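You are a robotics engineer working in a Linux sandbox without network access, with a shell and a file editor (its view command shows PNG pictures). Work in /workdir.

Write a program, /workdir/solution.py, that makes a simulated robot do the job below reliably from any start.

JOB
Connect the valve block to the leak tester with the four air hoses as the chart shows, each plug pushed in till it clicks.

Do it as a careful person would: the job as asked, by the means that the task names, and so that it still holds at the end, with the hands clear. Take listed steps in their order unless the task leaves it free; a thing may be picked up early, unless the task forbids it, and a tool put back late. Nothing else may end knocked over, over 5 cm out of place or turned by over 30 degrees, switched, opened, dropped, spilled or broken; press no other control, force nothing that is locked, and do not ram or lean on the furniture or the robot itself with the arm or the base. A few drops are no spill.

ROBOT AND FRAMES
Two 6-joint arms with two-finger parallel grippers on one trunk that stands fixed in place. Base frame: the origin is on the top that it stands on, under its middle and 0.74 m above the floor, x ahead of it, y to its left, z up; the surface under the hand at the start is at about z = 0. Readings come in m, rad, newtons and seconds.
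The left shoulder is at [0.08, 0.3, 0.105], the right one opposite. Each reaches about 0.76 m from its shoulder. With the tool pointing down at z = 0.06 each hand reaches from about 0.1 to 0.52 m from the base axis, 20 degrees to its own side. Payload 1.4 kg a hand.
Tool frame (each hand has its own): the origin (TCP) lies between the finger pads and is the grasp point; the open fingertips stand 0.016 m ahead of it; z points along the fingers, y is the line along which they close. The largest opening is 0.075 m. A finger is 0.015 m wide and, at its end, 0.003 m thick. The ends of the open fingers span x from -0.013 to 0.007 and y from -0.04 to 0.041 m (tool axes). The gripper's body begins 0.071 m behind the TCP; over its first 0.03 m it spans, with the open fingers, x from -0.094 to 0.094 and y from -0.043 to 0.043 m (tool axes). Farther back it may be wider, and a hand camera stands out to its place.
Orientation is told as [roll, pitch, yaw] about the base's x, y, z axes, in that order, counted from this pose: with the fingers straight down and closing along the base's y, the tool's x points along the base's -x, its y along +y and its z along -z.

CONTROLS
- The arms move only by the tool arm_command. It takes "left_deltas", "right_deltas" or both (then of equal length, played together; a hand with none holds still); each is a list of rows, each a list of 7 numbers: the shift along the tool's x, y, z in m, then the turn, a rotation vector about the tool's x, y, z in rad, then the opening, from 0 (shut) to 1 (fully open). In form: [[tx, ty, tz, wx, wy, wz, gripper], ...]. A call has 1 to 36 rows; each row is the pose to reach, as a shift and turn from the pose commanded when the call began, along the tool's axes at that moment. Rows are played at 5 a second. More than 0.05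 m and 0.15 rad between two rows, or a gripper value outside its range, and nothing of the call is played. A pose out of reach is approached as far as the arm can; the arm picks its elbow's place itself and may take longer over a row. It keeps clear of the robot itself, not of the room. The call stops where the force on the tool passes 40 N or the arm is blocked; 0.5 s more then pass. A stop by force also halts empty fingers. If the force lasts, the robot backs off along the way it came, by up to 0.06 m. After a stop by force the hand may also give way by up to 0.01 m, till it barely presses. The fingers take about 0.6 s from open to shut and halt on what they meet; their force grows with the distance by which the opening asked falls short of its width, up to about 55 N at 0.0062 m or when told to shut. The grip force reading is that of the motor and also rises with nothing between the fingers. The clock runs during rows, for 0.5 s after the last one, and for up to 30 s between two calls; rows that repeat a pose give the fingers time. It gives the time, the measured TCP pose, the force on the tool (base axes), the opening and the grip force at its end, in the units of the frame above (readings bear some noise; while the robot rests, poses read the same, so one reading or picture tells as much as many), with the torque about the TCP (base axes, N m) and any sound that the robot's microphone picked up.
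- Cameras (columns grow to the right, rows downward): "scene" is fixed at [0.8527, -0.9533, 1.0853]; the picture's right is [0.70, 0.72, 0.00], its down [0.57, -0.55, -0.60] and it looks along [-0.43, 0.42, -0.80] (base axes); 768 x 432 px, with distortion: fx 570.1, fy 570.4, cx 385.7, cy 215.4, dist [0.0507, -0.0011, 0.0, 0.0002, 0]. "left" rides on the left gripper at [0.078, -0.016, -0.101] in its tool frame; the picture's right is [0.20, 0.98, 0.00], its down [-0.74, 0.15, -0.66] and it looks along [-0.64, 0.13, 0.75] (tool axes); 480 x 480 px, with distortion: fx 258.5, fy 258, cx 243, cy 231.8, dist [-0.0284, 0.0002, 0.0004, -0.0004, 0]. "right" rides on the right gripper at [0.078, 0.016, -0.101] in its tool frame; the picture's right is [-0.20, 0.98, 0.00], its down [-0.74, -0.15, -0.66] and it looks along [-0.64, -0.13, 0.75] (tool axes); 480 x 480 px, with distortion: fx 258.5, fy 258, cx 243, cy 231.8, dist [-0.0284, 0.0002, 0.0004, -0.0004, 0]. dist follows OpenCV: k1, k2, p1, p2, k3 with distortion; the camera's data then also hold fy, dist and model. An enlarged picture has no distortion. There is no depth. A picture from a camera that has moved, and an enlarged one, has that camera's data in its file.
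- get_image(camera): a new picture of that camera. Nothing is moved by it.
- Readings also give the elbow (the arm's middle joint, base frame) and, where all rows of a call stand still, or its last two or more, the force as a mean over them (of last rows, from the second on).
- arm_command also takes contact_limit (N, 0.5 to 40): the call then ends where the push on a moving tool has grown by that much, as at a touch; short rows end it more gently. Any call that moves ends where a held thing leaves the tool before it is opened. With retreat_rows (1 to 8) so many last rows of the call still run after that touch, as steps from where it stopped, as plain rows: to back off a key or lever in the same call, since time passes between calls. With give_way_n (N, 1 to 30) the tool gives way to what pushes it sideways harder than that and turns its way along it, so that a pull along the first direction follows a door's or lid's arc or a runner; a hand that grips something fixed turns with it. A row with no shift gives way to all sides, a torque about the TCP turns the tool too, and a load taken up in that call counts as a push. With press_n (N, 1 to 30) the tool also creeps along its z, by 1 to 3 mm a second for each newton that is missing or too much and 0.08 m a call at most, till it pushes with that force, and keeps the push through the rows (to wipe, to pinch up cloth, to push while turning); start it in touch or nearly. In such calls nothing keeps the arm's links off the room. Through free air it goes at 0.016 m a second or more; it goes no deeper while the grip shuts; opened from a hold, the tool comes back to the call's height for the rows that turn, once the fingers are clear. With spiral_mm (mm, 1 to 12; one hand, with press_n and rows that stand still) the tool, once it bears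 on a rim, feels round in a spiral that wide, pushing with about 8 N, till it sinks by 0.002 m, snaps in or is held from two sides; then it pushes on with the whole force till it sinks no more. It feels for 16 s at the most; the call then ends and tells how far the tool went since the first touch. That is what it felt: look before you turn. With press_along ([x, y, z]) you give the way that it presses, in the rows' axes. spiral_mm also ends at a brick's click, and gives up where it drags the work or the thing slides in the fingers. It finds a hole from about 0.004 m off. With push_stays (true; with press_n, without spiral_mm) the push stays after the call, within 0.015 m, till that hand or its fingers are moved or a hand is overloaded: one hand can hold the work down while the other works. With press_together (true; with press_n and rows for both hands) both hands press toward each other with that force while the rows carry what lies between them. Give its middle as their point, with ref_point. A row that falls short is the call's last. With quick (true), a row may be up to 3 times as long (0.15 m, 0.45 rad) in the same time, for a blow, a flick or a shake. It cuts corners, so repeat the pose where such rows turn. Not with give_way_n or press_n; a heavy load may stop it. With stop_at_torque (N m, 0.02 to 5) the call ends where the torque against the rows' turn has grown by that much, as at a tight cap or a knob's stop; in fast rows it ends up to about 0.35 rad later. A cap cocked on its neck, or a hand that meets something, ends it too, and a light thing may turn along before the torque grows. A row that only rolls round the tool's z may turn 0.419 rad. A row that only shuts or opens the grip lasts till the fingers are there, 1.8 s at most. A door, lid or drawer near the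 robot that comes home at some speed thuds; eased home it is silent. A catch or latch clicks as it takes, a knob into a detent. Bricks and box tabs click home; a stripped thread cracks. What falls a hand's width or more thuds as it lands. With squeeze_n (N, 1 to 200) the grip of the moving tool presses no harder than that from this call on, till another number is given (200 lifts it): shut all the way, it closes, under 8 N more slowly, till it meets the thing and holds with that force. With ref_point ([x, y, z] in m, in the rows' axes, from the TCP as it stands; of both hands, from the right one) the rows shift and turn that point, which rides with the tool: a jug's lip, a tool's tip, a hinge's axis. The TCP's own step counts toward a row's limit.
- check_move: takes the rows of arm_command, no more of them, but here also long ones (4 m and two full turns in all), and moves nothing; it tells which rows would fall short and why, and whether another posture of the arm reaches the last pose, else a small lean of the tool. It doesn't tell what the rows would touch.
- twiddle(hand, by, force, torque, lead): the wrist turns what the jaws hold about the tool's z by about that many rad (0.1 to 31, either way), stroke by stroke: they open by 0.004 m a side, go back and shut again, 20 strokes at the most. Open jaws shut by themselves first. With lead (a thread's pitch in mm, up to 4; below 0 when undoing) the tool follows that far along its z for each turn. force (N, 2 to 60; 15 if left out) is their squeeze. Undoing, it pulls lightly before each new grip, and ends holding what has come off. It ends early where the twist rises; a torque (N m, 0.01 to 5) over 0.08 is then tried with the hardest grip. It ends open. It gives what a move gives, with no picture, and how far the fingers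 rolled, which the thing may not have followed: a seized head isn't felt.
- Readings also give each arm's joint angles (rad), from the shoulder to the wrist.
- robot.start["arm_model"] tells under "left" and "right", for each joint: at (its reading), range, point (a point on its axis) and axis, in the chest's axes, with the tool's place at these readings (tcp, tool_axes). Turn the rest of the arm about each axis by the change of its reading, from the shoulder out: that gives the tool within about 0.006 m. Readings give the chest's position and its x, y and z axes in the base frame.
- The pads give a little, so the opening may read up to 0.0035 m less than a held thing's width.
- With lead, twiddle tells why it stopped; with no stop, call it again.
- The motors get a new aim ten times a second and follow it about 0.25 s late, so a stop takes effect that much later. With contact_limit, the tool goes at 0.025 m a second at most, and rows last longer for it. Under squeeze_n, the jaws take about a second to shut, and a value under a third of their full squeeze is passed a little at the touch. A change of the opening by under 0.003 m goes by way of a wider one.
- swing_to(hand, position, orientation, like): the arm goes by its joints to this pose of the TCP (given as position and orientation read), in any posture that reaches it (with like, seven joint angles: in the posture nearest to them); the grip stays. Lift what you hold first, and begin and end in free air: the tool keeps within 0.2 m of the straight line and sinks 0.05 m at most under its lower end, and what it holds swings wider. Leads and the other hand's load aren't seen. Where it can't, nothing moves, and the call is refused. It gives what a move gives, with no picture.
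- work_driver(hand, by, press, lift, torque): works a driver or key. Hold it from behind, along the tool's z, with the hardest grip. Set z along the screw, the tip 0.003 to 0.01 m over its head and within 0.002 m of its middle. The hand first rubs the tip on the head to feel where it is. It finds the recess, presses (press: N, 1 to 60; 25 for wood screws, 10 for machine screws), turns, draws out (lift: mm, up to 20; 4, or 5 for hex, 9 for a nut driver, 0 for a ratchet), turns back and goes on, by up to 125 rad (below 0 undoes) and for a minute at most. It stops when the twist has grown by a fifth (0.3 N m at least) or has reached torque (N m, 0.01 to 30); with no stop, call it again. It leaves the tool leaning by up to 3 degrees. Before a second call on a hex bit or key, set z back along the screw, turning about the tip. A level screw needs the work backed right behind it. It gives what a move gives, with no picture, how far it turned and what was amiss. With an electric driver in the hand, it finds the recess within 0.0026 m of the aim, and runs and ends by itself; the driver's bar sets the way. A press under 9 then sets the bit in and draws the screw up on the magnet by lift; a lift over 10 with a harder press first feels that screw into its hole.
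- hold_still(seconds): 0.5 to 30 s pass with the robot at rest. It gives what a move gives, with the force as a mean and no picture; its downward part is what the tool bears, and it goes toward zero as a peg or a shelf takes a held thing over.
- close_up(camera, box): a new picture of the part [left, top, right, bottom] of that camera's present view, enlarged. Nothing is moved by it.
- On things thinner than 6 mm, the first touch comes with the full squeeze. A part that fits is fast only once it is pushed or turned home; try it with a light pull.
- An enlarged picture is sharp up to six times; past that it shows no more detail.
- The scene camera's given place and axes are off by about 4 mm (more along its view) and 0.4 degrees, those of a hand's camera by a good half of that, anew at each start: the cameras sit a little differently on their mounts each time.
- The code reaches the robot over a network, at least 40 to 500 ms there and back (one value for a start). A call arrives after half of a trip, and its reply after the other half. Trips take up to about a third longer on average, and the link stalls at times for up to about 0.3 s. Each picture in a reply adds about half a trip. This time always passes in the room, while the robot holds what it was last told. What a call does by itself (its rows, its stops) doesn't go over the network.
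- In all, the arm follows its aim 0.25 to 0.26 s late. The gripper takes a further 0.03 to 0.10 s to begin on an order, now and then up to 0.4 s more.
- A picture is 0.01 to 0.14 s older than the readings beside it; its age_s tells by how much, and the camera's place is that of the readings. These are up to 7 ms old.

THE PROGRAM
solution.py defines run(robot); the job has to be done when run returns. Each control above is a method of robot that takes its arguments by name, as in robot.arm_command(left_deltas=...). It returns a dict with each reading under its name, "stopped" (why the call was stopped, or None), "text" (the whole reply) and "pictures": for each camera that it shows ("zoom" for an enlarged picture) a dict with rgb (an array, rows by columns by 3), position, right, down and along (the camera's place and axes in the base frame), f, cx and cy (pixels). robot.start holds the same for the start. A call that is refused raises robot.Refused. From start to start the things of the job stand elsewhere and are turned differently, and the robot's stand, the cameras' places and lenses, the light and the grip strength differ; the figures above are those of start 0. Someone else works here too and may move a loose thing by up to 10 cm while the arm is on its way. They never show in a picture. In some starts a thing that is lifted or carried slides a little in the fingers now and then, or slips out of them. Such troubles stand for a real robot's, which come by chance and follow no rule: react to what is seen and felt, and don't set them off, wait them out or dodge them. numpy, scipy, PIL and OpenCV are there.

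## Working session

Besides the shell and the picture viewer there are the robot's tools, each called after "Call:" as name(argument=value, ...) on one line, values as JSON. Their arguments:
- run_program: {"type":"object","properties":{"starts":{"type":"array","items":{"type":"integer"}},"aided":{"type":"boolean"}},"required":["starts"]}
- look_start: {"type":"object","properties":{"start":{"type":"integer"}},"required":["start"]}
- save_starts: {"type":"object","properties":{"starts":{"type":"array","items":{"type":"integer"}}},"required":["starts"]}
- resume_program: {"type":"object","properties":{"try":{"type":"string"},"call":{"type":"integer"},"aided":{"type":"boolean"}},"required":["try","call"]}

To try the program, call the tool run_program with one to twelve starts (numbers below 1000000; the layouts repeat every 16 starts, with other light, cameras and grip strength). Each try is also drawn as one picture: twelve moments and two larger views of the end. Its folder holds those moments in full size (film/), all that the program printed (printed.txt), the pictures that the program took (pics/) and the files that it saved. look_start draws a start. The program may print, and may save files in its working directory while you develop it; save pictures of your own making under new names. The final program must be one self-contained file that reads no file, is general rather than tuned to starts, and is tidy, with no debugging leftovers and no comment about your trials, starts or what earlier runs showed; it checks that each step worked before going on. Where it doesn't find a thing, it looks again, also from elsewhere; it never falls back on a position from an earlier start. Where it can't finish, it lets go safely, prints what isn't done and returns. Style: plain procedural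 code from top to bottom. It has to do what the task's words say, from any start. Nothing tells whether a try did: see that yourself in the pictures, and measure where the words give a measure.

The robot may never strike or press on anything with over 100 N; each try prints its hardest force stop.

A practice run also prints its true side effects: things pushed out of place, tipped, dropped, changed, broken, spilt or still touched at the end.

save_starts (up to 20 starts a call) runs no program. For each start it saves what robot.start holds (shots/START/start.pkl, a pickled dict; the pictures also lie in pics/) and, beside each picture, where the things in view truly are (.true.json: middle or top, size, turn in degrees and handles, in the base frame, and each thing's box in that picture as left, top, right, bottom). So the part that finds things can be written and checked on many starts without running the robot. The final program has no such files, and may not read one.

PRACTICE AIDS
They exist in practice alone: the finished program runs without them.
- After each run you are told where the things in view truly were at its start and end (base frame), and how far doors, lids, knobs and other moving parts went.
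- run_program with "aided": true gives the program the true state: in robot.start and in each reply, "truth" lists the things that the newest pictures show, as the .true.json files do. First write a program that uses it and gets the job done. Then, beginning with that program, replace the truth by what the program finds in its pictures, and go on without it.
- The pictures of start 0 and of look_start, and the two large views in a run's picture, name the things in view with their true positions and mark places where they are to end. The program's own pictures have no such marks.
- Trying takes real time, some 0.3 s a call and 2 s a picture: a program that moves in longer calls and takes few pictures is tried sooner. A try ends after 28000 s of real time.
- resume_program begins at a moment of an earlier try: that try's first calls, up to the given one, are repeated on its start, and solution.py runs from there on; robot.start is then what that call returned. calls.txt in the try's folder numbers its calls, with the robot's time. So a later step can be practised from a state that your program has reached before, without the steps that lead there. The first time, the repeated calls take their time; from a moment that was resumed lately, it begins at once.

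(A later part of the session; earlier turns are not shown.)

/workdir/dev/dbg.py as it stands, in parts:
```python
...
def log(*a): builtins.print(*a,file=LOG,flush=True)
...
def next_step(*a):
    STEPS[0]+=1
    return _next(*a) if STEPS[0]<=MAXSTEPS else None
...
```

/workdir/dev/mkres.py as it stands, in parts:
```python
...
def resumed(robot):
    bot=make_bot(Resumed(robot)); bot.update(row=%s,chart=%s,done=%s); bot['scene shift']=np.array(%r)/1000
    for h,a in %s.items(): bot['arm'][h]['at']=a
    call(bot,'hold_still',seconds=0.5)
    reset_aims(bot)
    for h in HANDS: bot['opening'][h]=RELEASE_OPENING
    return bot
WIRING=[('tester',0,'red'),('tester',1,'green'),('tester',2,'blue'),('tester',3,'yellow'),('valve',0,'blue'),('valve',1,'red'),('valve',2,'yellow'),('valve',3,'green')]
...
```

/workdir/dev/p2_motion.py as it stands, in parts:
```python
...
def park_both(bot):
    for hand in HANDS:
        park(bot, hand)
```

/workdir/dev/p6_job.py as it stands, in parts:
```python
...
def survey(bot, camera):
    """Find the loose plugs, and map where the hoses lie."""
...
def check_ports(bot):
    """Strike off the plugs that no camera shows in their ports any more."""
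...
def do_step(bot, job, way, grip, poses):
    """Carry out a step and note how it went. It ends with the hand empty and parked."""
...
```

```bash
cd /workdir/dev && cat p6_job.py
```

```text
# ---------------------------------------------------------------- looking round

LOOKOUT = np.array([0, -0.1, 1.3, 1.4, np.pi / 2, 0])      # a posture high over everything on the bench


def viewpoints(bot):
    """The scene camera; then, with each arm in one posture after another, the scene's and that hand's camera."""
    yield "scene"
    for hand in HANDS[::-1]:
        for swing, twist in ((-0.6, 2), (0, 2), (0.9, 2), (0.9, -2), (0, -2), (-0.6, -2), (-1.2, -2), (-1.2, 2)):
            if travel(bot, hand, LOOKOUT + [swing, 0, 0, 0, 0, twist]):
                yield from ("scene", hand)
        park(bot, hand)


def locate_units(bot):
    for camera in viewpoints(bot):
        row = find_row(bot, camera)
        if row:
            shift, bot["row"] = levelled(bot["picture"], row)
            bot["scene shift"] = bot["scene shift"] + shift * (camera == "scene")
            return True
    return False


def learn_wiring(bot):
    """The jobs (unit, port, colour) that the chart gives, or None."""
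    for camera in viewpoints(bot):
        chart, wiring = read_chart(bot, camera)
        bot["chart"] = chart if wiring else bot["chart"] or chart
        if wiring:
            return sorted((name, ports[name], colour) for colour, ports in wiring.items() for name in PORTS)
    return None


def calibrate(bot, hand):
    """Learn from a look at a label by how much each joint truly stands off its reading."""
    arm = bot["arm"][hand]
    plans = [(plan_plugging(bot, hand, name, index, 0), name, index) for name in PORTS for index in range(4)]
    for (_, roll), name, index in sorted(plan for plan in plans if plan[0])[:3]:
        origin, axes = unit_pose(bot, name)
        position, R = plugging_pose(port_pose((origin, axes), index), usual_tip(0), 0, roll, 0.012)
        seen = travel(bot, hand, inverse(arm, position + UP * 0.04, R), RELEASE_OPENING) \
            and find_label(look(bot, hand), name, (origin + UP * 0.008, axes), position)
        if seen:
            tcp, R, points, joint_axes = forward(arm, bot["q"][hand])
            true = chained((origin, axes), relative((tcp, R), seen))
            J = np.c_[np.cross(joint_axes, tcp - points), 0.17 * joint_axes]
            miss = np.r_[true[0] - tcp, 0.17 * turn_of(true[1] @ R.T)]
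            arm["at"] = arm["at"] - np.linalg.solve(J @ J.T + 0.08 ** 2 * np.eye(6), J @ miss)
            break
    park(bot, hand)


def hidden(bot, pic, points, margin=0.005):
    """Which of the points lie behind a known thing, as the picture sees them."""
    return np.any([behind_box((pic["position"] - origin) @ axes, (points - origin) @ axes, low - margin, high + margin)
                   for (origin, axes), low, high in obstacles(bot)], axis=0)


def plugs_among(bot, pic, image, places, colour, margin):
    """The loose plugs at any of the places, best first; image tells where the picture shows their colour."""
    pixels = project(pic, places)
    likely = in_view(pic, pixels) & (sample(image, pixels) > 0.4)
    for name, index in (port for port, fastened in bot["done"].items() if fastened == colour):
        plug = placed(port_pose(unit_pose(bot, name), index), AHEAD * 0.015)
        likely &= np.linalg.norm(pixels - project(pic, plug), axis=-1) > 0.035 * pixels_per_metre(pic, plug)
    places = places[likely]
    return [{"score": score, "centre": centre, "heading": heading, "colour": colour, "width": PLUG_WIDTH, "behind": 0}
            for score, centre, heading in find_plugs(pic, image, places[~hidden(bot, pic, places, margin)])]


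def same_plug(plug, other):
    return plug["colour"] == other["colour"] and np.linalg.norm(plug["centre"] - other["centre"]) < 0.025


def survey(bot, camera):
    """Find the loose plugs, and map where the hoses lie."""
    pic = look(bot, camera)
    if camera == "scene":
        bot["chart"] = search_chart(pic) or bot["chart"]
    cells = bot["cells"] = placed(bot["row"], bench_grid(*MAP_AREA, 0.004 - PORT_HEIGHT, MAP_CELL))
    bot["map"] = {colour: np.zeros(cells.shape[:2], np.float32) for colour in COLOURS}
    bot["unseen"], found = np.ones(cells.shape[:2], bool), []
    for half in (cells[:len(cells) // 2 + 20], cells[len(cells) // 2 - 20:]):
        zoom = zoom_on(bot, camera, pic, half[::20, ::20].reshape(-1, 3))
        pixels = project(zoom, cells)
        seen = in_view(zoom, pixels) & ~hidden(bot, zoom, cells)
        bot["unseen"] &= ~seen
        for colour, image in colour_maps(zoom).items():
            bot["map"][colour] = np.maximum(bot["map"][colour], sample(image, pixels) * seen)
            found += plugs_among(bot, zoom, image, half + UP * (PLUG_HEIGHT - 0.004), colour, 0.005)
    for plug in found:      # a hand's camera, which has had a closer look, knows better
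        plug["score"] -= 0.12 * sum(same_plug(plug, missed) for missed in bot["missed"])
        plug.update(next((seen for seen in bot["reversed"][::-1] if same_plug(plug, seen)), {}))
    bot["plugs"] = {colour: [] for colour in COLOURS}
    for plug in sorted(found, key=lambda plug: -plug["score"]):
        known = bot["plugs"][plug["colour"]]
        loose = 2 - list(bot["done"].values()).count(plug["colour"])
        if len(known) < loose and plug["score"] > 0.6 and not any(same_plug(plug, other) for other in known):
            known.append(plug)
    bot["across"] = {colour: lying_on(bot, colour) for colour in COLOURS}
    bot["peril"] = {colour: hose_peril(bot, colour) for colour in COLOURS}


def check_ports(bot):
    """Strike off the plugs that no camera shows in their ports any more."""
    doubtful = dict(bot["done"])
    body = np.mgrid[0.006:0.022:0.005, -0.008:0.009:0.002, -0.004:0.005:0.004].reshape(3, 4, -1).T
    for camera in viewpoints(bot) if doubtful else []:
        pic = zoom_on(bot, camera, look(bot, camera), placed(bot["row"], box_corners((0, -0.22, 0), (0.04, 0.22, 0))))
        maps = colour_maps(pic)
        any_hose = cv2.dilate(np.max(list(maps.values()), axis=0), np.ones((3, 3)))      # one may lie across a plug
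        for (name, index), colour in list(doubtful.items()):
            pixels = project(pic, placed(port_pose(unit_pose(bot, name), index), body))
            own, covered = [(sample(image, pixels) * in_view(pic, pixels)).mean(1) for image in (maps[colour], any_hose)]
            if np.any((own > 0.35) & (covered > 0.8)):
                del doubtful[name, index]
        if not doubtful:
            break
    bot["done"] = {port: colour for port, colour in bot["done"].items() if port not in doubtful}


def sight(bot, hand, thing, radius):
    """The thing as the hand's camera sees it within radius of where it is expected, or None."""
    pic, centre = look(bot, hand), thing["centre"]
    image = colour_maps(pic)[thing["colour"]]
    if thing["width"] == PLUG_WIDTH:
        places = bench_grid(centre - radius, centre + radius, PLUG_HEIGHT, 0.002)
        plugs = [plug for plug in plugs_among(bot, pic, image, places, thing["colour"], -0.008) if plug["score"] > 0.62]
        return max(plugs, key=lambda plug: plug["score"] - 2 * np.linalg.norm(plug["centre"] - centre), default=None)
    bend, aside = combinations(np.radians(np.arange(-48, 49, 4)), np.arange(-radius, radius, 0.001))
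    along, across = combinations(np.linspace(-0.012, 0.012, 9), np.linspace(-0.004, 0.004, 5))
    headings = thing["heading"] + bend
    centres = centre + level(thing["heading"] + np.pi / 2) * aside[:, None]
    strips = centres[:, None] + level(headings)[:, None] * along[:, None] \
        + level(headings + np.pi / 2)[:, None] * across[:, None]
    shown = sample(image, project(pic, strips)).mean(1) - 2 * np.abs(aside) - 0.1 * np.abs(bend)
    return dict(thing, centre=centres[shown.argmax()], heading=headings[shown.argmax()]) if shown.max() > 0.3 else None


def gripped_plug(bot, hand, colour):
    """The gripped plug's tip in the tool's frame, its pitch and how far its face stands ahead of the TCP, or None."""
    pic = zoom_on(bot, hand, bot["robot"].start["pictures"][hand], placed(
        read_pose(bot["robot"].start, hand), box_corners((-0.018, -0.022, 0.003), (0.038, 0.022, 0.012))))
    tool = bot["pose"][hand]
    plug, share = find_held_plug(pic, tool, -GRIP_PITCH)
    body, tip = sample(colour_maps(pic)[colour], project(pic, placed(chained(tool, plug), [
        [[-0.003, side, -0.007] for side in (-0.002, 0, 0.002)], [[ahead, 0, 0] for ahead in (0.009, 0.012, 0.014)]])))
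    if share < 0.4 or body.mean() < 0.25 or tip.min() > 0.4:
        return None
    ray = plug[0] - bot["arm"][hand]["camera"]
    ahead = plug[0][0] + ray[0] / ray[2] * (0.0095 - plug[0][2])
    return placed(plug, AHEAD * PLUG_TIP), np.arcsin(plug[1][2, 0]), ahead


# ---------------------------------------------------------------- handling

AIM_OFFSETS = 0.001 * np.array([[0, 0, 0.8], [0, 0, 2.2], [0, 1.4, 0.8], [0, -1.4, 0.8], [0, 0, -0.8]])
CARRY_HEIGHT = 0.07
MOST_STEPS = 60
MOST_SECONDS = 6000


def holds(bot, hand, width):
    return width - 0.003 < bot["reading"][hand + "_opening"] < width + 0.0025


def let_go(bot, hand, opening):
    """Open the fingers over the bench, lifting the hand by as much as the lower one sinks."""
    position, R = bot["pose"][hand]
    lift = 0.003 + abs(R[2, 1]) * (opening - bot["reading"][hand + "_opening"]) / 2
    play(bot, hand, [resting(bot, hand) + inverse(bot["arm"][hand], position + UP * lift, R) - bot["q"][hand]], opening)


def grip_on_bench(bot, hand, position, R, width):
    """Lower the hand till its fingers touch the bench, and shut them. Returns whether they hold that width."""
    if not nudge(bot, hand, position, R, 0.005, learn=False):
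        return False
    sinking = inverse(bot["arm"][hand], position - UP * 0.005, R) - inverse(bot["arm"][hand], position, R)
    for _ in range(6):
        height = bot["pose"][hand][0][2]
        if not play_route(bot, hand, [bot["aim"][hand] + sinking]):
            return False
        if bot["pose"][hand][0][2] > height - 0.002 and bot["reading"][hand + "_force"][2] > 3.5:
            break
    slant = abs(R[2, 1]) * (bot["opening"][hand] - width) / 2      # closing lifts the lower finger by this much
    if slant > 0.001:
        play(bot, hand, [bot["aim"][hand] + sinking * slant / 0.005], width + 0.005)
    set_opening(bot, hand, 0.0 if width == PLUG_WIDTH else width - 0.005)
    return holds(bot, hand, width)


def take(bot, grip):
    """Go to the thing, centre the hand over it by its camera, and grip it."""
    hand, thing, (position, R) = grip["hand"], grip["thing"], grip["pose"]
    arm = bot["arm"][hand]
    if not travel(bot, hand, inverse(arm, position + UP * HOVER, R), grip["opening"]):
        return False
    for radius in (0.05, 0.02, 0.015):
        seen = sight(bot, hand, thing, radius)
        if seen is None:
            bot["missed"].append(grip["thing"])
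            return False
        twist = wrap(seen["heading"] - thing["heading"])
        if abs(twist) > np.pi / 2 and radius == 0.05 and seen["score"] > 0.8:
            bot["reversed"].append(seen)
            return False
        twist = wrap(2 * twist) / 2
        options = turns(UP, twist * np.linspace(1, 0, 5)) @ R
        places = bench_pose(seen["centre"], options, grip["opening"])
        fits = slack(arm, inverse(arm, places, options) + ELBOW_RESERVE / 2) > 0.02
        if not fits.any():
            return False
        thing, position, R = seen, places[fits.argmax()], options[fits.argmax()]
        if clearance(arm, inverse(arm, position, R), grip["opening"], obstacles(bot)) < -0.015:
            return False
        if radius < 0.05 and np.linalg.norm((position - bot["pose"][hand][0])[:2]) < 0.003:
            break
        if not nudge(bot, hand, position + UP * 0.022, R, 0.015):
            return False
    return grip_on_bench(bot, hand, position, R, thing["width"])


def settle_grip(bot, hand, job):
    """Check how the plug lies in the fingers, and grip it anew till that suits. Returns what gripped_plug does."""
    name, index, colour = job
    for again in (True, True, False):
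        held = gripped_plug(bot, hand, colour)
        if held is None:
            return None
        _, pitch, ahead = held
        plugging = plan_plugging(bot, hand, name, index, pitch)
        if plugging and (plugging[0] < 0.8 or not again) and 0.011 < ahead < 0.023:
            return held
        centre = placed(bot["pose"][hand], [ahead - PLUG_BODY / 2, 0, 0.009]) * [1, 1, 0] + UP * PLUG_HEIGHT
        R = bot["pose"][hand][1] @ turns(SIDE, GRIP_PITCH - pitch)
        position = bench_pose(centre, R, RELEASE_OPENING)
        if not again:
            return None
        let_go(bot, hand, RELEASE_OPENING)
        if not (nudge(bot, hand, position + UP * 0.008, R, 0.005) and grip_on_bench(bot, hand, position, R, PLUG_WIDTH)):
            return None


def lay_down(bot, hand, width, poses):
    """Carry what the hand holds through the poses, and let go of it at the last."""
    position, R = poses[-1]
    carried = rise(bot, hand, CARRY_HEIGHT) and all(
        holds(bot, hand, width) and travel(bot, hand, inverse(bot["arm"][hand], *pose)) for pose in poses[:-1])
    if carried and holds(bot, hand, width) and nudge(bot, hand, position + UP * 0.012, R, 0.015):
        nudge(bot, hand, position, R, 0.005, learn=False)
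    set_opening(bot, hand, width + 0.012)


def sight_port(bot, task):
    """Bring the task's port up to date from the unit's label. Returns whether that was seen."""
    pic = look(bot, task["hand"])
    seen = find_label(pic, task["name"], task["unit"], bot["pose"][task["hand"]][0])
    if seen:
        task["unit"], task["port"] = seen, port_pose(seen, task["index"])
    return bool(seen)


def tip_place(bot, task):
    """Where the plug's tip is, from the point that is aimed at and along the port's axes."""
    return (placed(bot["pose"][task["hand"]], task["tip"]) - task["port"][0]) @ task["port"][1] - task["offset"]


def pose_at(task, gap):
    """Tool pose that puts the plug's tip that far in front of the port."""
    port = placed(task["port"], task["offset"]), task["port"][1]
    return plugging_pose(port, task["tip"], task["pitch"], task["roll"], gap)


def draw_near(bot, task):
    """Approach the unit till its label comes into view."""
    return any(nudge(bot, task["hand"], *pose_at(task, gap)) and sight_port(bot, task) for gap in (0.022, 0.012, 0.004))


def line_up(bot, task):
    """Bring the plug's tip before the middle of the port, and then up to it."""
    hand = task["hand"]
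    for gap in (0.008, 0.004, 0.003, 0.003):
        if not nudge(bot, hand, *pose_at(task, gap)):
            return False
        sight_port(bot, task)
        miss = tip_place(bot, task)
        if miss[0] < 0.006 and np.linalg.norm(miss[1:]) < 0.0012:
            break
    done = nudge(bot, hand, *pose_at(task, -0.002), 0.004, learn=False)
    task["lead"] = bot["aim"][hand] - bot["q"][hand]
    return done


def bear(bot, task, q, force):
    """Rest at these joint angles and push along the port's axis; below zero it pulls. Returns tip_place."""
    point, axes = task["port"]
    play_route(bot, task["hand"], [lean(bot["arm"][task["hand"]], q, point, axes @ AHEAD * -force)] * 2)
    sight_port(bot, task)
    return tip_place(bot, task)


def joints_at(bot, task, gap):
    return inverse(bot["arm"][task["hand"]], *pose_at(task, gap))


def edge_to_middle(bot, task):
    """Rest the tip lightly on the unit's face, and edge it toward the point aimed at till it is there or sinks in."""
    for _ in range(8):
        miss = bear(bot, task, joints_at(bot, task, -0.004) + task["lead"], 2)
        off = np.linalg.norm(miss[1:])
        if miss[0] < -0.0035 or off < 0.0008:
            break
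        position, R = pose_at(task, -0.004)
        step = task["port"][1] @ (miss * [0, -1, -1]) / off * np.clip(off, 0.0015, 0.003)
        task["lead"] += inverse(bot["arm"][task["hand"]], position + step, R) - joints_at(bot, task, -0.004)


def push_home(bot, task):
    """Push the plug in till it clicks, and try it with a light pull. Returns whether it is fast."""
    hand, clicks = task["hand"], bot["clicks"]
    for task["offset"] in AIM_OFFSETS:
        edge_to_middle(bot, task)
        for force in (3, 7, 11, 15, 19, 23):
            gap = bear(bot, task, joints_at(bot, task, -PLUG_TIP) + task["lead"], force)[0]
            if bot["clicks"] > clicks or (force > 10 and gap > -0.005):
                break
        if bot["clicks"] > clicks or gap < -0.005 or not holds(bot, hand, PLUG_WIDTH):
            break
    gap = bear(bot, task, resting(bot, hand), 0)[0]
    if bot["clicks"] == clicks and gap > 0.002 - PLUG_TIP:
        return False
    home = resting(bot, hand)
    if bear(bot, task, home, -6)[0] > gap + 0.006:
        return False
    play_route(bot, hand, [lean(bot["arm"][hand], home, task["port"][0], task["port"][1] @ AHEAD * -5)] * 2 + [home])
    return True


def back_off(bot, task):
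    """Draw the plug straight out of the port and clear of it."""
    gap = tip_place(bot, task)[0]
    for force in (-4, -8, -12, -16):
        if gap < -0.001:
            gap = bear(bot, task, joints_at(bot, task, gap + 0.005) + bot["lag"][task["hand"]].mean(0), force)[0]
    nudge(bot, task["hand"], *pose_at(task, 0.032), learn=False)


def plug_in(bot, hand, job, held):
    """Carry the gripped plug to its port and push it in. Returns whether it is fast there."""
    name, index, colour = job
    expected = unit_pose(bot, name)
    task = {"hand": hand, "name": name, "index": index, "unit": expected, "port": port_pose(expected, index),
            "tip": held[0], "pitch": held[1], "roll": plan_plugging(bot, hand, name, index, held[1])[1],
            "offset": AIM_OFFSETS[0]}
    position, R = pose_at(task, STAND_OFF)
    if not (rise(bot, hand, CARRY_HEIGHT) and travel(bot, hand, inverse(bot["arm"][hand], position + UP * 0.025, R))):
        return False
    for _ in range(3):
        held = holds(bot, hand, PLUG_WIDTH) and gripped_plug(bot, hand, colour)
        plugging = held and 0.009 < held[2] < 0.026 and plan_plugging(bot, hand, name, index, held[1])
        if not plugging:
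            return False
        task.update(tip=held[0], pitch=held[1], roll=plugging[1], offset=AIM_OFFSETS[0])
        found = draw_near(bot, task)
        if found and line_up(bot, task) and push_home(bot, task):
            return True
        back_off(bot, task)
        if not found:
            break
    return False


def leave_plug(bot, hand):
    """Let go of a plug that is in, and draw the fingers off it."""
    set_opening(bot, hand, RELEASE_OPENING)
    position, R = bot["pose"][hand]
    nudge(bot, hand, position - R[:, 2] * 0.025 + UP * 0.015 + bot["row"][1] @ AHEAD * 0.015, R, learn=False)


def put_back(bot, grip, job):
    """After a step that failed, lay down what the hand still holds where it is handy."""
    hand, width = grip["hand"], grip["thing"]["width"]
    if bot["pose"][hand][0][2] > 0.035 and bot["opening"][hand] < width and holds(bot, hand, width):
        position, R = bot["pose"][hand]
        thing = dict(grip["thing"], centre=position * [1, 1, 0], heading=heading_of(R[:, 0]) - grip["flip"])
        laying = plan_laying(bot, dict(grip, thing=thing), handy_places(bot, job))
        position, R = grip["pose"]
        lay_down(bot, hand, width, laying[1] if laying else [(over(position, thing), R), (position, R)])
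    else:
        let_go(bot, hand, max(bot["reading"][hand + "_opening"], width) + 0.009)


def do_step(bot, job, way, grip, poses):
    """Carry out a step and note how it went. It ends with the hand empty and parked."""
    hand = grip["hand"]
    worked = take(bot, grip)
    if worked and way == "plug in":
        held = settle_grip(bot, hand, job)
        worked = bool(held) and plug_in(bot, hand, job, held)
    if not worked:
        put_back(bot, grip, job)
        rise(bot, hand)
    elif way == "plug in":
        bot["done"][job[:2]] = job[2]
        leave_plug(bot, hand)
    else:
        lay_down(bot, hand, grip["thing"]["width"], poses)
        rise(bot, hand)
    park(bot, hand)
    bot["tries"].append((job, way))
    if worked:
        bot.update(moved=None if way == "plug in" else job, failed=[], missed=[], reversed=[])
    else:
        bot["failed"].append((job, hand))


def next_step(bot, jobs):
    """First a hanging end is hauled in; then comes a plug that some camera shows, on a hose that is begun if there
    is one. Where that leads nowhere, any hose may be moved, also one whose plug is not seen."""
    begun = [job for job in jobs if job[2] in bot["done"].values()]
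    hopeful = [job for job in jobs if sum(bot["failed"].count((job, hand)) for hand in HANDS) < 4]
    for camera in viewpoints(bot):
        survey(bot, camera)
        step = plan_step(bot, jobs, [(job, "haul") for job in hopeful]) or plan_step(
            bot, jobs, [(job, way) for job in begun or jobs if job in hopeful and plug_for(bot, job) for way in WAYS])
        if step:
            return step
    survey(bot, "scene")
    bot["failed"] = []
    return plan_step(bot, jobs, itertools.product(jobs, WAYS))


def run(robot):
    bot = make_bot(robot)
    reset_aims(bot)
    for hand in HANDS:
        play_route(bot, hand, [bot["aim"][hand] - [0, 0.4, 0, 0, 0, 0]], RELEASE_OPENING)
        park(bot, hand)
    wiring = locate_units(bot) and learn_wiring(bot)
    if not wiring:
        print("Not done: no hose is connected; the", "chart" if bot["row"] else "units", "could not be made out.")
        return
    for hand in HANDS:
        calibrate(bot, hand)
    jobs = wiring
    while jobs and len(bot["tries"]) < MOST_STEPS and bot["reading"]["clock"] < MOST_SECONDS:
        step = next_step(bot, jobs)
        if step is None:
            break
        park_both(bot)
        do_step(bot, *step)
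        check_ports(bot)
        jobs = [job for job in wiring if job[:2] not in bot["done"]]
    park_both(bot)
    for name, index, colour in jobs:
        print(f"Not done: the {colour} hose is not in port {PORTS[name][index]} of the {name}.")
    if not jobs:
        print("All four hoses are connected.")
```

```bash
cd /workdir/dev && cat p2_motion.py p4_scene.py; cat mkres.py x1.py t30.py
```

```text
# ---------------------------------------------------------------- motion

HANDS = ("left", "right")
FULL_OPENING = 0.075
JOINT_STIFFNESS = np.array([80.0, 80.0, 80.0, 10.0, 10.0, 10.0])
JOINT_PLAY = np.array([0.008, 0.024, 0.015, 0.018, 0.016, 0.020])   # how far friction lets each joint trail
PARKED = np.array([0, -0.42, 1.85, 1.47, np.pi / 2, 0])


def make_bot(robot):
    """The robot and what is known of it and of the bench.

    For each hand, "q" holds the joint angles as read and "aim" as commanded. "model" turns them into the poses
    of readings and commands, "arm" into true poses, such as "pose".
    """
    start = robot.start
    bot = {"robot": robot, "reading": start, "clicks": 0, "q": {}, "aim": {}, "pose": {},
           "row": None, "chart": None, "scene shift": np.zeros(3),
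           "done": {}, "tries": [], "moved": None, "failed": [], "missed": [], "reversed": [],
           "model": {hand: arm_model(start, hand) for hand in HANDS},
           "arm": {hand: arm_model(start, hand) for hand in HANDS},
           "mount": {hand: relative(read_pose(start, hand), camera_pose(start["pictures"][hand])) for hand in HANDS},
           "opening": {hand: FULL_OPENING for hand in HANDS}, "bumps": {hand: [] for hand in HANDS},
           "lag": {hand: np.array([-JOINT_PLAY, JOINT_PLAY]) for hand in HANDS}}
    for hand in HANDS:
        note_pose(bot, hand, read_pose(start, hand))
    return bot


def read_pose(reading, hand):
    R = Rotation.from_euler("xyz", reading[hand + "_orientation"]).as_matrix() @ TOOL_DOWN
    return np.array(reading[hand + "_position"]), R


def note_pose(bot, hand, pose):
    bot["q"][hand] = inverse(bot["model"][hand], *pose)
    bot["pose"][hand] = forward(bot["arm"][hand], bot["q"][hand])[:2]


def call(bot, control, **arguments):
    reply = getattr(bot["robot"], control)(**arguments)
    if "right_position" in reply:
        bot["reading"] = reply
        for hand in HANDS:
            note_pose(bot, hand, read_pose(reply, hand))
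    heard = [line for line in reply["text"].splitlines() if line.startswith("heard")]
    bot["clicks"] += any("snap" in line or "click" in line for line in heard)
    return reply


def reset_aims(bot):
    """Make the commanded poses known again, which a stop changes for both hands: rows count from them."""
    for hand in HANDS:
        position, R = read_pose(bot["reading"], hand)
        bot["aim"][hand] = inverse(bot["model"][hand], position, R)
        try:
            call(bot, "swing_to", hand=hand, position=position.tolist(), like=bot["reading"][hand + "_joint angles"],
                 orientation=Rotation.from_matrix(R @ TOOL_DOWN).as_euler("xyz").tolist())
        except bot["robot"].Refused:
            pass


def play(bot, hand, steps, opening=None):
    """Command these joint angles, one set a row. Returns whether all of them were played."""
    if opening is not None:
        bot["opening"][hand] = opening
    model, grip = bot["model"][hand], float(np.clip(bot["opening"][hand] / FULL_OPENING, 0, 1))
    for first in range(0, len(steps), 36):
        part, start = steps[first:first + 36], forward(model, bot["aim"][hand])[:2]
        moves = [relative(forward(model, q)[:2], start) for q in part]
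        reply = call(bot, "arm_command",
                     **{hand + "_deltas": [[*shift.tolist(), *turn_of(R).tolist(), grip] for shift, R in moves]})
        if reply["stopped"] or hand + " hand out of reach" in reply["text"]:
            reset_aims(bot)
            return False
        bot["aim"][hand] = part[-1]
    return True


def play_route(bot, hand, route, opening=None):
    """Go through the joint angles, in rows short enough to be accepted."""
    model, steps = bot["model"][hand], [bot["aim"][hand]]
    for goal in np.clip(route, model["low"] - ELBOW_RESERVE, model["high"]):
        for count in range(2, 100):
            leg = np.linspace(steps[-1], goal, count)
            tcp, R = forward(model, leg)[:2]
            cosines = (np.sum(R[1:] * R[:-1], axis=(1, 2)) - 1) / 2
            if np.linalg.norm(np.diff(tcp, axis=0), axis=1).max() < 0.048 and cosines.min() > np.cos(0.145):
                break
        steps += list(leg[1:])
    return play(bot, hand, steps[1:], opening)


def straight_route(arm, start, goal, step):
    """Joint angles along the straight line from one pose to another."""
    spin = turn_of(goal[1] @ start[1].T)
    count = int(max(1, np.ceil(np.linalg.norm(goal[0] - start[0]) / step), np.ceil(np.linalg.norm(spin) / 0.13)))
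    return [inverse(arm, start[0] + (goal[0] - start[0]) * s, turn(spin * s) @ start[1])
            for s in np.arange(1, count + 1) / count]


def set_opening(bot, hand, opening):
    play(bot, hand, [bot["aim"][hand]], opening)
    return bot["reading"][hand + "_opening"]


def nudge(bot, hand, position, R, step=0.01, learn=True):
    """Short straight move to a pose. Each joint is led by as much as it was last seen to trail."""
    lag, route = bot["lag"][hand], straight_route(bot["arm"][hand], bot["pose"][hand], (position, R), step)
    change = route[-1] - bot["q"][hand]
    moving, way = np.abs(change) > 0.0015, (change > 0).astype(int)
    lead = np.where(moving, lag[way, range(6)], bot["aim"][hand] - bot["q"][hand])
    done = play_route(bot, hand, [q + lead for q in route + route[-1:]])
    if done and learn:
        usual = (2 * way - 1) * JOINT_PLAY
        trail = np.clip(bot["aim"][hand] - bot["q"][hand], usual - JOINT_PLAY, usual + JOINT_PLAY)
        lag[way[moving], np.flatnonzero(moving)] = trail[moving]
    return done


def rise(bot, hand, height=0.05):
    position, R = bot["pose"][hand]
    return nudge(bot, hand, position + UP * height, R, 0.02, learn=False)


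def resting(bot, hand):
    """Joint angles to command so that the arm stays where it is without pushing."""
    return bot["q"][hand] + bot["lag"][hand].mean(0)


def lean(arm, q, point, force):
    """Joint angles to command so that the soft arm, resting at q, pushes with that force at that point."""
    _, _, points, axes = forward(arm, q)
    return q + np.cross(axes, point - points) @ force / JOINT_STIFFNESS


def travel(bot, hand, goal, opening=None):
    """Go to these joint angles through free air, by the shortest of many routes that keeps off everything."""
    arm, random = bot["arm"][hand], np.random.default_rng(0)
    start, daring = bot["aim"][hand], np.linspace(0, 1, 240)[:, None, None]
    shares = (1 - daring) * [[1 / 3], [2 / 3]] + daring * np.sort(random.uniform(size=(240, 2, 6)), axis=1)
    detours = daring * random.uniform([-0.3, -0.6, -0.8, -0.3, 0, 0], [0.2, 0.2, 0.3, 0.3, 0, 0], (240, 2, 6))
    vias = np.clip(start + (goal - start) * shares + detours, arm["low"], arm["high"])
    corners = np.concatenate([start + 0 * daring, vias, goal + 0 * daring], axis=1)
    q = np.array([np.interp(np.linspace(0, 3, 28), range(4), weights) for weights in np.eye(4)]).T @ corners
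    tcp = forward(arm, q)[0]
    clear = clearance(arm, q, max(opening or 0, bot["opening"][hand], PLUG_WIDTH), obstacles(bot))
    clear = np.minimum(clear, tcp[..., 2] - 0.04)
    for bump in bot["bumps"][hand]:
        clear = np.minimum(clear, 0.1 * np.abs(q - bump)[..., :3].max(-1) - 0.01)
    wanted = np.minimum(0.035, np.minimum(*[clear[0, k] + 0.25 * np.linalg.norm(tcp - tcp[0, k], axis=-1)
                                            for k in (0, -1)]))
    length = np.linalg.norm(np.diff(tcp, axis=1), axis=-1).sum(1) + 0.1 * np.abs(np.diff(q, axis=1)).max(-1).sum(1)
    best = np.argmin(length + 30 * np.maximum(wanted - clear, 0).max(1))
    if clear[best].min() < min(0, *clear[0, [0, -1]]) - 0.003:
        return False
    arrived = play_route(bot, hand, corners[best, 1:], opening)
    if not arrived:
        bot["bumps"][hand].append(bot["q"][hand])
    return arrived


def park(bot, hand):
    if np.abs(bot["aim"][hand] - PARKED).max() > 0.05 and not travel(bot, hand, PARKED) and rise(bot, hand):
        travel(bot, hand, PARKED)


def park_both(bot):
    for hand in HANDS:
        park(bot, hand)


# ---------------------------------------------------------------- the units and the chart

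BENCH = (-0.25, -1.05), (0.7, 0.6)
CHART_HEIGHT = 0.115    # of the middle of its coloured bars
CHART_LEAN = 0.52
CHART_ROWS = 0.0463 * np.array([-1.5, -0.5, 0.5, 1.5])
BAR_SIZE = (0.179, 0.027)
CHART_CELLS = {"valve": (-0.143, 0.023), "tester": (0.142, 0.029)}      # place across the chart, height of the print


def find_row(bot, camera):
    """Pose of the middle of the row of ports, as this camera's data make it appear, or None."""
    outlines = [outline for name, place in UNIT_PLACES.items() for outline in label_outlines(name, place)]
    pic = look(bot, camera)
    centre = (np.array([0.35, -0.2, PORT_HEIGHT]), np.eye(3))
    best = (None, 0.72)
    tried = []
    for guess in search_label(pic, outlines, centre, (-0.23, 0.23), 0.002, 0.4, np.arange(-0.6, 0.61, 0.04), [0]):
        if len(tried) == 8 or best[1] > 0.8:
            break
        if all(np.linalg.norm(guess[0] - place) > 0.04 for place in tried):
            tried.append(guess[0])
            zoom = zoom_on(bot, camera, pic, placed(guess, box_corners((-0.06, -0.24, 0.037), (0.03, 0.24, 0.037))))
            closer = search_label(zoom, outlines, guess, (-0.215, 0.215), 0.0006, 0.04,
                                  np.arange(-0.12, 0.121, 0.015), np.arange(-0.018, 0.02, 0.009))
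            fits = [fit_label(zoom, outlines, pose) for pose in closer[:4]]
            best = max([best] + [fit for fit in fits if abs(fit[0][0][2] - PORT_HEIGHT) < 0.035], key=lambda fit: fit[1])
    return best[0]


def levelled(pic, row):
    """The shift of the camera that brings the apparent row to its true height, and the row's pose after it."""
    ray = unit(row[0] - pic["position"])
    doubt = np.eye(3) + 2 * np.outer(ray, ray)      # distances along the view are the less certain
    shift = doubt[2] / doubt[2, 2] * (PORT_HEIGHT - row[0][2])
    return shift, (row[0] + shift, turns(UP, heading_of(row[1][:, 1]) - np.pi / 2))


def chart_axes(heading):
    """Across the chart, down it and into it, for a chart that faces that way."""
    across = level(heading + np.pi / 2)
    down = level(heading) * np.sin(CHART_LEAN) - UP * np.cos(CHART_LEAN)
    return np.array([across, down, np.cross(across, down)]).T


def search_chart(pic):
    """The pose at which the picture best shows four bars of the hoses' colours."""
    colours = np.dstack(list(colour_maps(pic).values()))
    places = bench_grid(*BENCH, CHART_HEIGHT, 0.008)
    pixels = project(pic, places)
    near = cv2.dilate(colours, np.ones((3, 3)), iterations=int(0.05 * np.median(pixels_per_metre(pic, places))) + 8)
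    places = places[in_view(pic, pixels) & (sample(near, pixels).min(-1) > 0.4)]
    spots = np.array([[across, down + off, 0] for down in CHART_ROWS for across, off in
                      ((-0.08, 0.008), (-0.05, -0.008), (0.05, 0.008), (0.08, -0.008), (-0.1, 0), (0.1, 0))])
    best = (1.2, None)
    for heading in np.radians(np.arange(0, 360, 8)) if len(places) else []:
        axes = chart_axes(heading)
        shown = sample(colours, project(pic, places[:, None] + spots @ axes.T)).reshape(-1, 4, 6, 4)
        bars = shown[:, :, :4].mean(2) - shown[:, :, 4:].mean(2)
        score = np.minimum(bars.max(1).sum(1), bars.max(2).sum(1)) * ((places - pic["position"]) @ axes[:, 2] > 0)
        if score.max() > best[0]:
            best = (score.max(), (places[score.argmax()], axes))
    return best[1]


def match_print(pic, chart, name, row):
    """How well each port name of a unit matches the print in that row of the chart."""
    across, height = CHART_CELLS[name]
    cell, scores = 0.0008, []
    u, v = np.meshgrid(np.arange(-0.047, 0.047, cell) + across, np.arange(-0.018, 0.018, cell) + row)
    pixels = project(pic, placed(chart, np.stack([u, v, 0 * u], -1)))
    view = sample(pic["rgb"].astype(np.float32).mean(2), pixels)
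    view[~in_view(pic, pixels)] = np.percentile(view, 75)
    strip, *letters = label_outlines(name)
    for place in PORT_PLACES:
        word = [outline for outline in letters if abs(outline[:, 1].mean() - place) < PORT_STEP / 2]
        low, high = np.vstack(word).min(0), np.vstack(word).max(0)
        size = cell * (high[0] - low[0]) / height
        half = 0.004 if name == "valve" else 0.008
        image = draw_outlines([strip + [0.004, 0.01, 0] * np.sign(strip - strip.mean(0))] + word, size,
                              (low[0] - size, high[0] + size), (low[1] - half, high[1] + half))
        widths = [min(view.shape[1], int(image.shape[1] * stretch)) for stretch in (0.85, 0.92, 1, 1.08)]
        templates = [cv2.GaussianBlur(cv2.resize(image, (width, len(image))), (0, 0), 0.8) for width in widths]
        scores.append(max(cv2.matchTemplate(view, template, cv2.TM_CCOEFF_NORMED).max() for template in templates))
    return scores


def best_order(scores):
    """For each row its column, no column twice; None if another order fits nearly as well."""
    totals = sorted((sum(row[k] for row, k in zip(scores, order)), order)
                    for order in itertools.permutations(range(4)))
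    return totals[-1][1] if totals[-1][0] > 2.2 and totals[-1][0] - totals[-2][0] > 0.15 else None


def read_chart(bot, camera):
    """The chart's pose and, for each colour, its port on each unit; either may be None."""
    pic = look(bot, camera)
    chart = search_chart(pic)
    if chart is None:
        return None, None
    zoom = zoom_on(bot, camera, pic, placed(chart, box_corners((-0.21, -0.11, 0), (0.21, 0.11, 0))))
    colours = np.dstack(list(colour_maps(zoom).values()))
    bar = np.array([[-1, -1], [1, -1], [1, 1], [-1, 1]]) * BAR_SIZE / 2
    edges = outline_edges([np.c_[bar + [0, row], np.zeros(4)] for row in CHART_ROWS], 0.002)
    fitted, share = fit_edges(zoom, colours.max(2), edges, chart, (14, 10, 6, 4, 4), (20, 20, 20))
    if share < 0.5:
        return chart, None
    spots = [[[across, row, 0] for across in (-0.07, -0.05, 0.05, 0.07)] for row in CHART_ROWS]
    orders = [best_order(sample(colours, project(zoom, placed(fitted, spots))).mean(1))]
    orders += [best_order([match_print(zoom, fitted, name, row) for row in CHART_ROWS]) for name in PORTS]
    if None in orders:
        return chart, None
    return chart, {list(COLOURS)[colour]: {"valve": valve, "tester": tester} for colour, valve, tester in zip(*orders)}


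# mkres.py run call : writes res.py, which rebuilds the program's knowledge for resume_program
import sys,re,pickle,numpy as np
run,N=sys.argv[1],int(sys.argv[2]); start=run.split('start')[1]
s=pickle.load(open('../shots/%s/start.pkl'%start,'rb'))
name=None
for l in open('../runs/%s/log.txt'%run):
    m=re.match(r'\s+#(\d+) pic (\S+) ',l)
    if m and int(m.group(1))>N and name is None: name=m.group(2)
    if l.startswith('locate_units'): shift=eval(re.findall(r'\[[^\]]*\]',l)[-1])
d=pickle.load(open('../runs/%s/%s.pkl'%(run,name),'rb'))
def lit(v):
    if isinstance(v,np.ndarray): return 'np.array(%r)'%v.tolist()
    if isinstance(v,dict): return '{'+','.join('%r:%s'%(k,lit(x)) for k,x in v.items())+'}'
    if isinstance(v,tuple): return '('+','.join(lit(x) for x in v)+',)'
    if isinstance(v,np.generic): return repr(v.item())
    return repr(v)
st={k:v for k,v in s.items() if k not in('pictures','truth','text')}
pics={c:{k:v for k,v in p.items() if k!='rgb'} for c,p in s['pictures'].items()}
open('res.py','w').write('''
ST=%s
ST['pictures']=%s
for c,p in ST['pictures'].items(): p['rgb']=np.zeros((432,768,3) if c=='scene' else (480,480,3),np.uint8)
class Resumed:
    def __init__(s,r): s.r=r; s.start=ST
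    def __getattr__(s,k): return getattr(s.r,k)
def resumed(robot):
    bot=make_bot(Resumed(robot)); bot.update(row=%s,chart=%s,done=%s); bot['scene shift']=np.array(%r)/1000
    for h,a in %s.items(): bot['arm'][h]['at']=a
    call(bot,'hold_still',seconds=0.5)
    reset_aims(bot)
    for h in HANDS: bot['opening'][h]=RELEASE_OPENING
    return bot
WIRING=[('tester',0,'red'),('tester',1,'green'),('tester',2,'blue'),('tester',3,'yellow'),('valve',0,'blue'),('valve',1,'red'),('valve',2,'yellow'),('valve',3,'green')]
'''%(lit(st),lit(pics),lit(d['row']),lit(d['chart']),lit(d['done']),shift,lit(d['at'])))
print(name,d['done'])
def run(robot):
  try:
    bot=resumed(robot); survey(bot,'scene'); h='right'; arm=bot['arm'][h]; r=np.radians
    spots=hose_spots(bot,'green',None); log([thing_s(s) for s in spots])
    thing=dict(spots[0],centre=np.array([0.585,-0.33,0.004]),heading=0.0); R=tool_axes(np.pi,r(-25),0)
    grip=dict(hand=h,thing=thing,pose=(bench_pose(thing['centre'],R,0.045),R),opening=0.045,flip=np.pi,pitch=r(-25))
    if not take(bot,grip): return
    rise(bot,h,0.07); look(bot,'scene')
    for p,hd,pi,ro in(((0.50,-0.345,0.17),180,-40,0),((0.44,-0.345,0.23),180,-50,0),((0.44,-0.28,0.22),240,-25,-36),((0.44,-0.22,0.17),280,-25,-30),((0.44,-0.15,0.10),290,-25,-18),((0.44,-0.13,0.04),290,-25,-18)):
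        q=inverse(arm,np.array(p),tool_axes(r(hd),r(pi),r(ro))); log('slack',slack(arm,q)); play_route(bot,h,[q]); look(bot,'scene')
    set_opening(bot,h,0.02); rise(bot,h); park(bot,h); survey(bot,'scene'); log('final')
  except Exception: log(traceback.format_exc())
from lib import *
# replan offline at a step of a run: t30.py run picname(s) ; uses saved scene pictures
import re,lib
s=pickle.load(open('../shots/0/start.pkl','rb'))
class R: start=s
JOBS=[('tester',0,'red'),('tester',1,'green'),('tester',2,'blue'),('tester',3,'yellow'),('valve',0,'blue'),('valve',1,'red'),('valve',2,'yellow'),('valve',3,'green')]
def pose_s(R): return np.degrees(Rotation.from_matrix(R@TOOL_DOWN).as_euler('ZXY'))[[0,2,1]].__add__([180,0,0]).round().tolist()
def at_step(run,N):
    pics=[]; n=0
    for l in open('../runs/%s/log.txt'%run):
        m=re.match(r'\s+#(\d+) pic (\S+_sz?) ',l)
        if m: pics.append(m.group(2))
        if l.startswith(('plan_step ((','final')):
            n+=1
            if n==N: break
    ds=[load('../runs/%s/%s'%(run,p)) for p in pics[-3:]]; bot=make_bot(R); d=ds[0]; bot.update(row=d['row'],chart=d['chart'],done=dict(d['done']))
    for h in HANDS: bot['arm'][h]['at']=d.get('at',{h:UPRIGHT})[h]
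    it=iter([dict(x['pic'],position=x['pic']['position']+x['shift']) for x in ds]); lib.look=lambda *a:next(it); survey(bot,'scene'); return bot
def replan(bot):
    lib.viewpoints=lambda b:['scene']; keep=lib.survey; lib.survey=lambda *a:None
    r=next_step(bot,[j for j in JOBS if j[:2] not in bot['done']]); lib.survey=keep; return r
def show(r): print(r and (r[:2],r[2]['hand'],'%.2f'%r[2]['cost'],mm(r[2]['thing']['centre'][:2]),round(np.degrees(r[2]['thing']['heading'])),pose_s(r[2]['pose'][1]),np.degrees(r[3]).round() if r[1]=='plug in' else [(mm(p[0]),pose_s(p[1])) for p in r[3]]))
if __name__=='__main__':
  for a in sys.argv[1:]:
    run,N,*drop=a.split(':'); bot=at_step(run,int(N))
    for k in drop: bot['done'].pop(('tester',int(k)-1))
    t=time.time(); show(replan(bot)); print('   %.1fs'%(time.time()-t))
```

```bash
cd /workdir/dev && cat > x1.py <<'EOF'
def run(robot):
  try:
    bot=resumed(robot); park_both(bot); wiring=WIRING
    jobs=[job for job in wiring if job[:2] not in bot["done"]]
    while jobs and len(bot["tries"])<NSTEPS:
        step=next_step(bot,jobs)
        if step is None: break
        park_both(bot); do_step(bot,*step); check_ports(bot)
        jobs=[job for job in wiring if job[:2] not in bot["done"]]
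    survey(bot,'scene'); log('final')
  except Exception: log(traceback.format_exc())
NSTEPS=4
EOF
./st.sh 020_start44 | head -40; python3 mkres.py 020_start44 185; ./build.sh dbg.py res.py x1.py; cat st.sh step.sh top.py
```

```text
== 020_start44
 1 t1 r plug l c0.98 (512,-66,75) b00 [245 5 -20]>302,28,160,5,0 g OK t=65 =35
 2 v4 g in r c0.11 (529,-461,270) b00 [270 3 -5]>-12 g P OK t=113 =75
 3 t2 g plug l c0.01 (430,124,290) b00 [111 0 0]>275,-29,60,-14,18 g OK t=148 =97
 4 t2 g in r c0.06 (287,1,268) b00 [268 3 -5]>17 g noplug FAIL t=175 =113
 5 t2 g in r c0.03 (286,1,272) b00 [272 3 0]>17 g noplug FAIL t=202 =129
 6 t2 g in r c0.01 (284,1,279) b00 [279 3 0]>17 g noplug FAIL t=231 =148
 7 t2 g in r c0.01 (282,-2,294) b00 [294 3 0]>17 g noplug FAIL t=260 =166
 8 t2 g plug r c0.00 (281,-0,294) b00 [294 0 0]>480,-240,220,-14,0 g OK t=292 =185
- 9 t2 g hose r c0.58 (596,-307,-32) b28 [148 -25 5]>428,-101,100,-11,18 nosight FAIL t=512 =312
-10 t2 g plug r c1.46 (598,-339,4) b00 [184 -25 -5]>459,-271,260,-25,0 nosight FAIL t=588 =358
-11 t2 g hose r c0.58 (596,-307,-32) b28 [148 -25 5]>428,-101,100,-11,18 nosight FAIL t=813 =485
-12 t2 g hose r c0.58 (596,-307,-32) b28 [148 -25 5]>428,-101,100,-11,18 nosight FAIL t=1039 =612
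-13 t2 g hose r c0.58 (596,-307,-32) b28 [148 -25 5]>428,-101,100,-11,18 nosight FAIL t=1270 =739
-14 t2 g hose r c0.58 (596,-307,-32) b28 [148 -25 5]>428,-101,100,-11,18 nosight FAIL t=1484 =866
-15 t2 g hose r c0.58 (596,-307,-32) b28 [148 -25 5]>428,-101,100,-11,18 nosight FAIL t=1720 =993
-16 t2 g plug r c1.62 (650,-283,69) b00 [239 -25 -20]>479,-241,260,-25,0 nosight FAIL t=1908 =1089
-17 t2 g hose r c0.58 (594,-306,-31) b28 [149 -25 5]>428,-100,100,-11,18 nosight FAIL t=2146 =1216
-18 v2 r in r c1.08 (474,-449,285) b00 [275 3 5]>-12 g P OK t=2420 =1377
19 t1 r plug l c0.23 (320,61,55) b00 [46 0 0]>299,41,100,0,0 g OK t=2455 =1400
20 t1 r in r c0.22 (310,28,272) b00 [272 3 -10]>12 g noplug FAIL t=2481 =1417
-21 t1 r in r c1.42 (308,39,94) b00 [119 3 5]>12 g P OK t=2575 =1482
-22 t4 y in l c0.35 (412,7,103) b00 [98 3 10]>-29 g P OK t=2816 =1646
078_s {('valve', 3): 'green'}
#!/bin/bash
# one line a step
python3 - "$@" <<'P'
import sys,re
for run in sys.argv[1:]:
    print('==',run); cur=None; n=0; DASH=[0]
    for l in open('/workdir/runs/%s/log.txt'%run):
        l=l.rstrip().replace("'","")
        if l.startswith('plan_step'):
            m=re.match(r'plan_step \(\(\((\w+), (\d), (\w+)\), ([\w ]+)\), (\w+), cost (\S+) op \S+ \w+ \[(\S+), (\S+)\] (\S+) deg (\S+) b(\S+), R\(h,p,r\)=\[(\S+), (\S+), (\S+)\], (.*)',l)
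            if not m: print("-",end="") if not DASH[0] else None; DASH[0]=1; continue
            g=m.groups(); n+=1; DASH[0]=0; lay=re.findall(r'-?[\d.]+',g[14].replace('->',''))
            cur=['%2d %s%d %s %s %s c%s (%.0f,%.0f,%s) b%s [%.0f %.0f %.0f]>%s'%(n,g[0][0],int(g[1])+1,g[2][0],g[3].split()[-1],g[4][0],g[5],float(g[6]),float(g[7]),g[8],g[10][2:],float(g[11]),float(g[12]),float(g[13]),','.join('%.0f'%float(x) for k,x in enumerate(lay) if k!=2))]
        elif l.startswith('do_step'): print(' '.join(cur),'OK' if 'True' in l else 'FAIL',l.split()[2],l.split()[4][4:])
        elif cur is not None:
            if l.startswith('  sight None'): cur.append('nosight')
            elif l.startswith('  grip_on_bench'): cur.append('g' if 'True' in l else 'g!'+l.split()[2])
            elif l.startswith('  gripped_plug None'): cur.append('noplug')
            elif l.startswith('  sight_port False'): cur.append('nolabel')
            elif l.startswith(' line_up False'): cur.append('L!')
            elif l.startswith(' push_home'): cur.append('P' if 'True' in l else 'P!')
            elif l.startswith('    travel False'): cur.append('travel!')
            elif l.startswith('!!') and not re.fullmatch(r'!! +\[(heard: snap, )?stops so far: \d+, the hardest at \d+ N\]',l): cur.append('{'+l[5:45]+'}')
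            elif l.startswith('Traceback'): print('CRASH')
P
#!/bin/bash
# step.sh run n [level]: the log of one step, compact
python3 - "$@" <<'P'
import sys,re
run,N=sys.argv[1],int(sys.argv[2]); lev=int(sys.argv[3]) if len(sys.argv)>3 else 0
n=0; pic=''; out=[]
for l in open('/workdir/runs/%s/log.txt'%run):
    l=l.rstrip().replace("'","").replace(', ',',')
    if l.startswith('plan_step (('): n+=1
    if n!=N or l.startswith(('survey','plan_step None')) or re.fullmatch(r'!! +\[(heard: snap,)?stops so far.*N\]',l): continue
    l=re.sub(r'\[stops so far: \d+,the hardest at \d+ N\]','',l)
    m=re.match(r'\s+#(\d+) pic (\S+)',l)
    if m: pic=m.group(2); continue
    if l.startswith('    '):
        if lev>=2 or (lev==1 and ('find_held' in l or '#' in l)): print(l[:170])
        continue
    if l.startswith('  sight_port'):
        m=re.match(r'  sight_port (\w+) (\S+) unit (\S+) (\S+) roll (\S+) \(true,(\w),\[(\S+)\],(\S+)\)',l)
        if m: l='  %s%s %s u%s T%s %s'%(pic[:3],'' if m.group(1)=='True' else '?',m.group(2),m.group(4),m.group(7).replace('.0',''),m.group(8))
    elif l.startswith(('  sight ','  gripped')): l='  '+pic+l[1:]
    elif l.startswith('  bear'):
        p=l.split(); print('      ^bear',p[1],'F',p[3],'c',p[5]) if lev else None; continue
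    print(l[:170])
    if l.startswith('do_step'): break
P
from lib import *
import re
run=sys.argv[1]; which=[int(a) for a in sys.argv[2:]]
S=[]; pics=[]
for l in open('../runs/%s/log.txt'%run):
    m=re.match(r'\s+#(\d+) pic (\S+_sz?) ',l)
    if m: pics.append(m.group(2))
    if l.startswith('plan_step (('): S.append((pics[-3:],l))
    if l.startswith('final'): S.append((pics[-3:],''))
ims=[]
X,Y=np.meshgrid(np.arange(0.27,0.72,0.0018),np.arange(-0.78,0.25,0.0018),indexing='ij'); G=np.stack([X,Y,0*X+0.005],-1)
for n,(names,l) in enumerate(S,1):
    if which and n not in which: continue
    im=None
    for nm in names:
        d=load('../runs/%s/%s'%(run,nm)); p=dict(d['pic']); p['position']=p['position']+d['shift']; uv=project(p,G); v=sample(p['rgb'],uv); m=in_view(p,uv)
        if im is None: im=v
        im[m]=v[m]
    im=(255*(im[:,:,::-1]/np.percentile(im,97)).clip(0,1)**0.8).astype(np.uint8).copy()
    px=lambda x,y:(int((y/1000+0.78)/0.0018),int((x/1000-0.27)/0.0018))
    m=re.search(r"\(\('(\w+)', (\d), '(\w+)'\), '([\w ]+)'\), '(\w+)'.*?\[(\S+), (\S+)\] ",l)
    if m:
        a=px(float(m.group(6)),float(m.group(7))); cv2.circle(im,a,10,(255,0,255),1)
        t=re.search(r'-> \[(\S+), (\S+),',l)
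        if t: cv2.arrowedLine(im,a,px(float(t.group(1)),float(t.group(2))),(255,0,255),1,tipLength=0.05)
        cv2.putText(im,'%d %s%d %s %s %s'%(n,m.group(1)[0],int(m.group(2))+1,m.group(3),m.group(4),m.group(5)),(4,244),0,0.5,(255,255,255),1)
    ims.append(im)
while len(ims)%3: ims.append(0*ims[0])
cv2.imwrite('../view/a.png',np.vstack([np.hstack(ims[k:k+3]) for k in range(0,len(ims),3)]))
```

Call:
resume_program(try="020_start44", call=185, aided=true)

```text
start 44: the program ran to its end; ended at 361 s after 46 calls; force stops 0; side effects: none; picture: runs/023_start44/film.png
truly, at the start (base frame, m): blue air hose middle [0.408, -0.361, 0.004]; blue hose plug middle [0.448, -0.662, 0.008], turned -178.0 degrees; blue hose plug middle [0.356, -0.06, 0.008], turned -174.0 degrees; red air hose middle [0.485, -0.367, 0.005]; red hose plug middle [0.484, -0.676, 0.008], turned -176.0 degrees; red hose plug middle [0.509, -0.059, 0.008], turned 87.0 degrees; yellow air hose middle [0.418, -0.288, 0.005]; yellow hose plug middle [0.389, -0.593, 0.008], turned -34.0 degrees; yellow hose plug middle [0.405, 0.016, 0.008], turned -154.0 degrees; green air hose middle [0.487, -0.172, 0.004]; green hose plug middle [0.527, -0.474, 0.008], turned -175.0 degrees; green hose plug middle [0.441, 0.129, 0.008], turned -175.0 degrees; hose chart middle [0.08, -0.63, 0.133], turned 94.0 degrees
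truly, at the end (base frame, m): blue air hose middle [0.409, -0.36, 0.004]; blue hose plug middle [0.448, -0.662, 0.008], turned 179.0 degrees; blue hose plug middle [0.355, -0.058, 0.008], turned -167.0 degrees; red air hose middle [0.375, -0.169, 0.007]; red hose plug middle [0.475, -0.462, 0.008], turned 168.0 degrees; red hose plug middle [0.308, 0.119, 0.008], turned 154.0 degrees; yellow air hose middle [0.418, -0.288, 0.005]; yellow hose plug middle [0.389, -0.594, 0.008], turned -23.0 degrees; yellow hose plug middle [0.405, 0.017, 0.008], turned -158.0 degrees; green air hose middle [0.582, -0.342, -0.051]; green hose plug middle [0.325, -0.346, 0.045], turned -92.0 degrees; hose chart middle [0.08, -0.63, 0.133], turned 94.0 degrees
```

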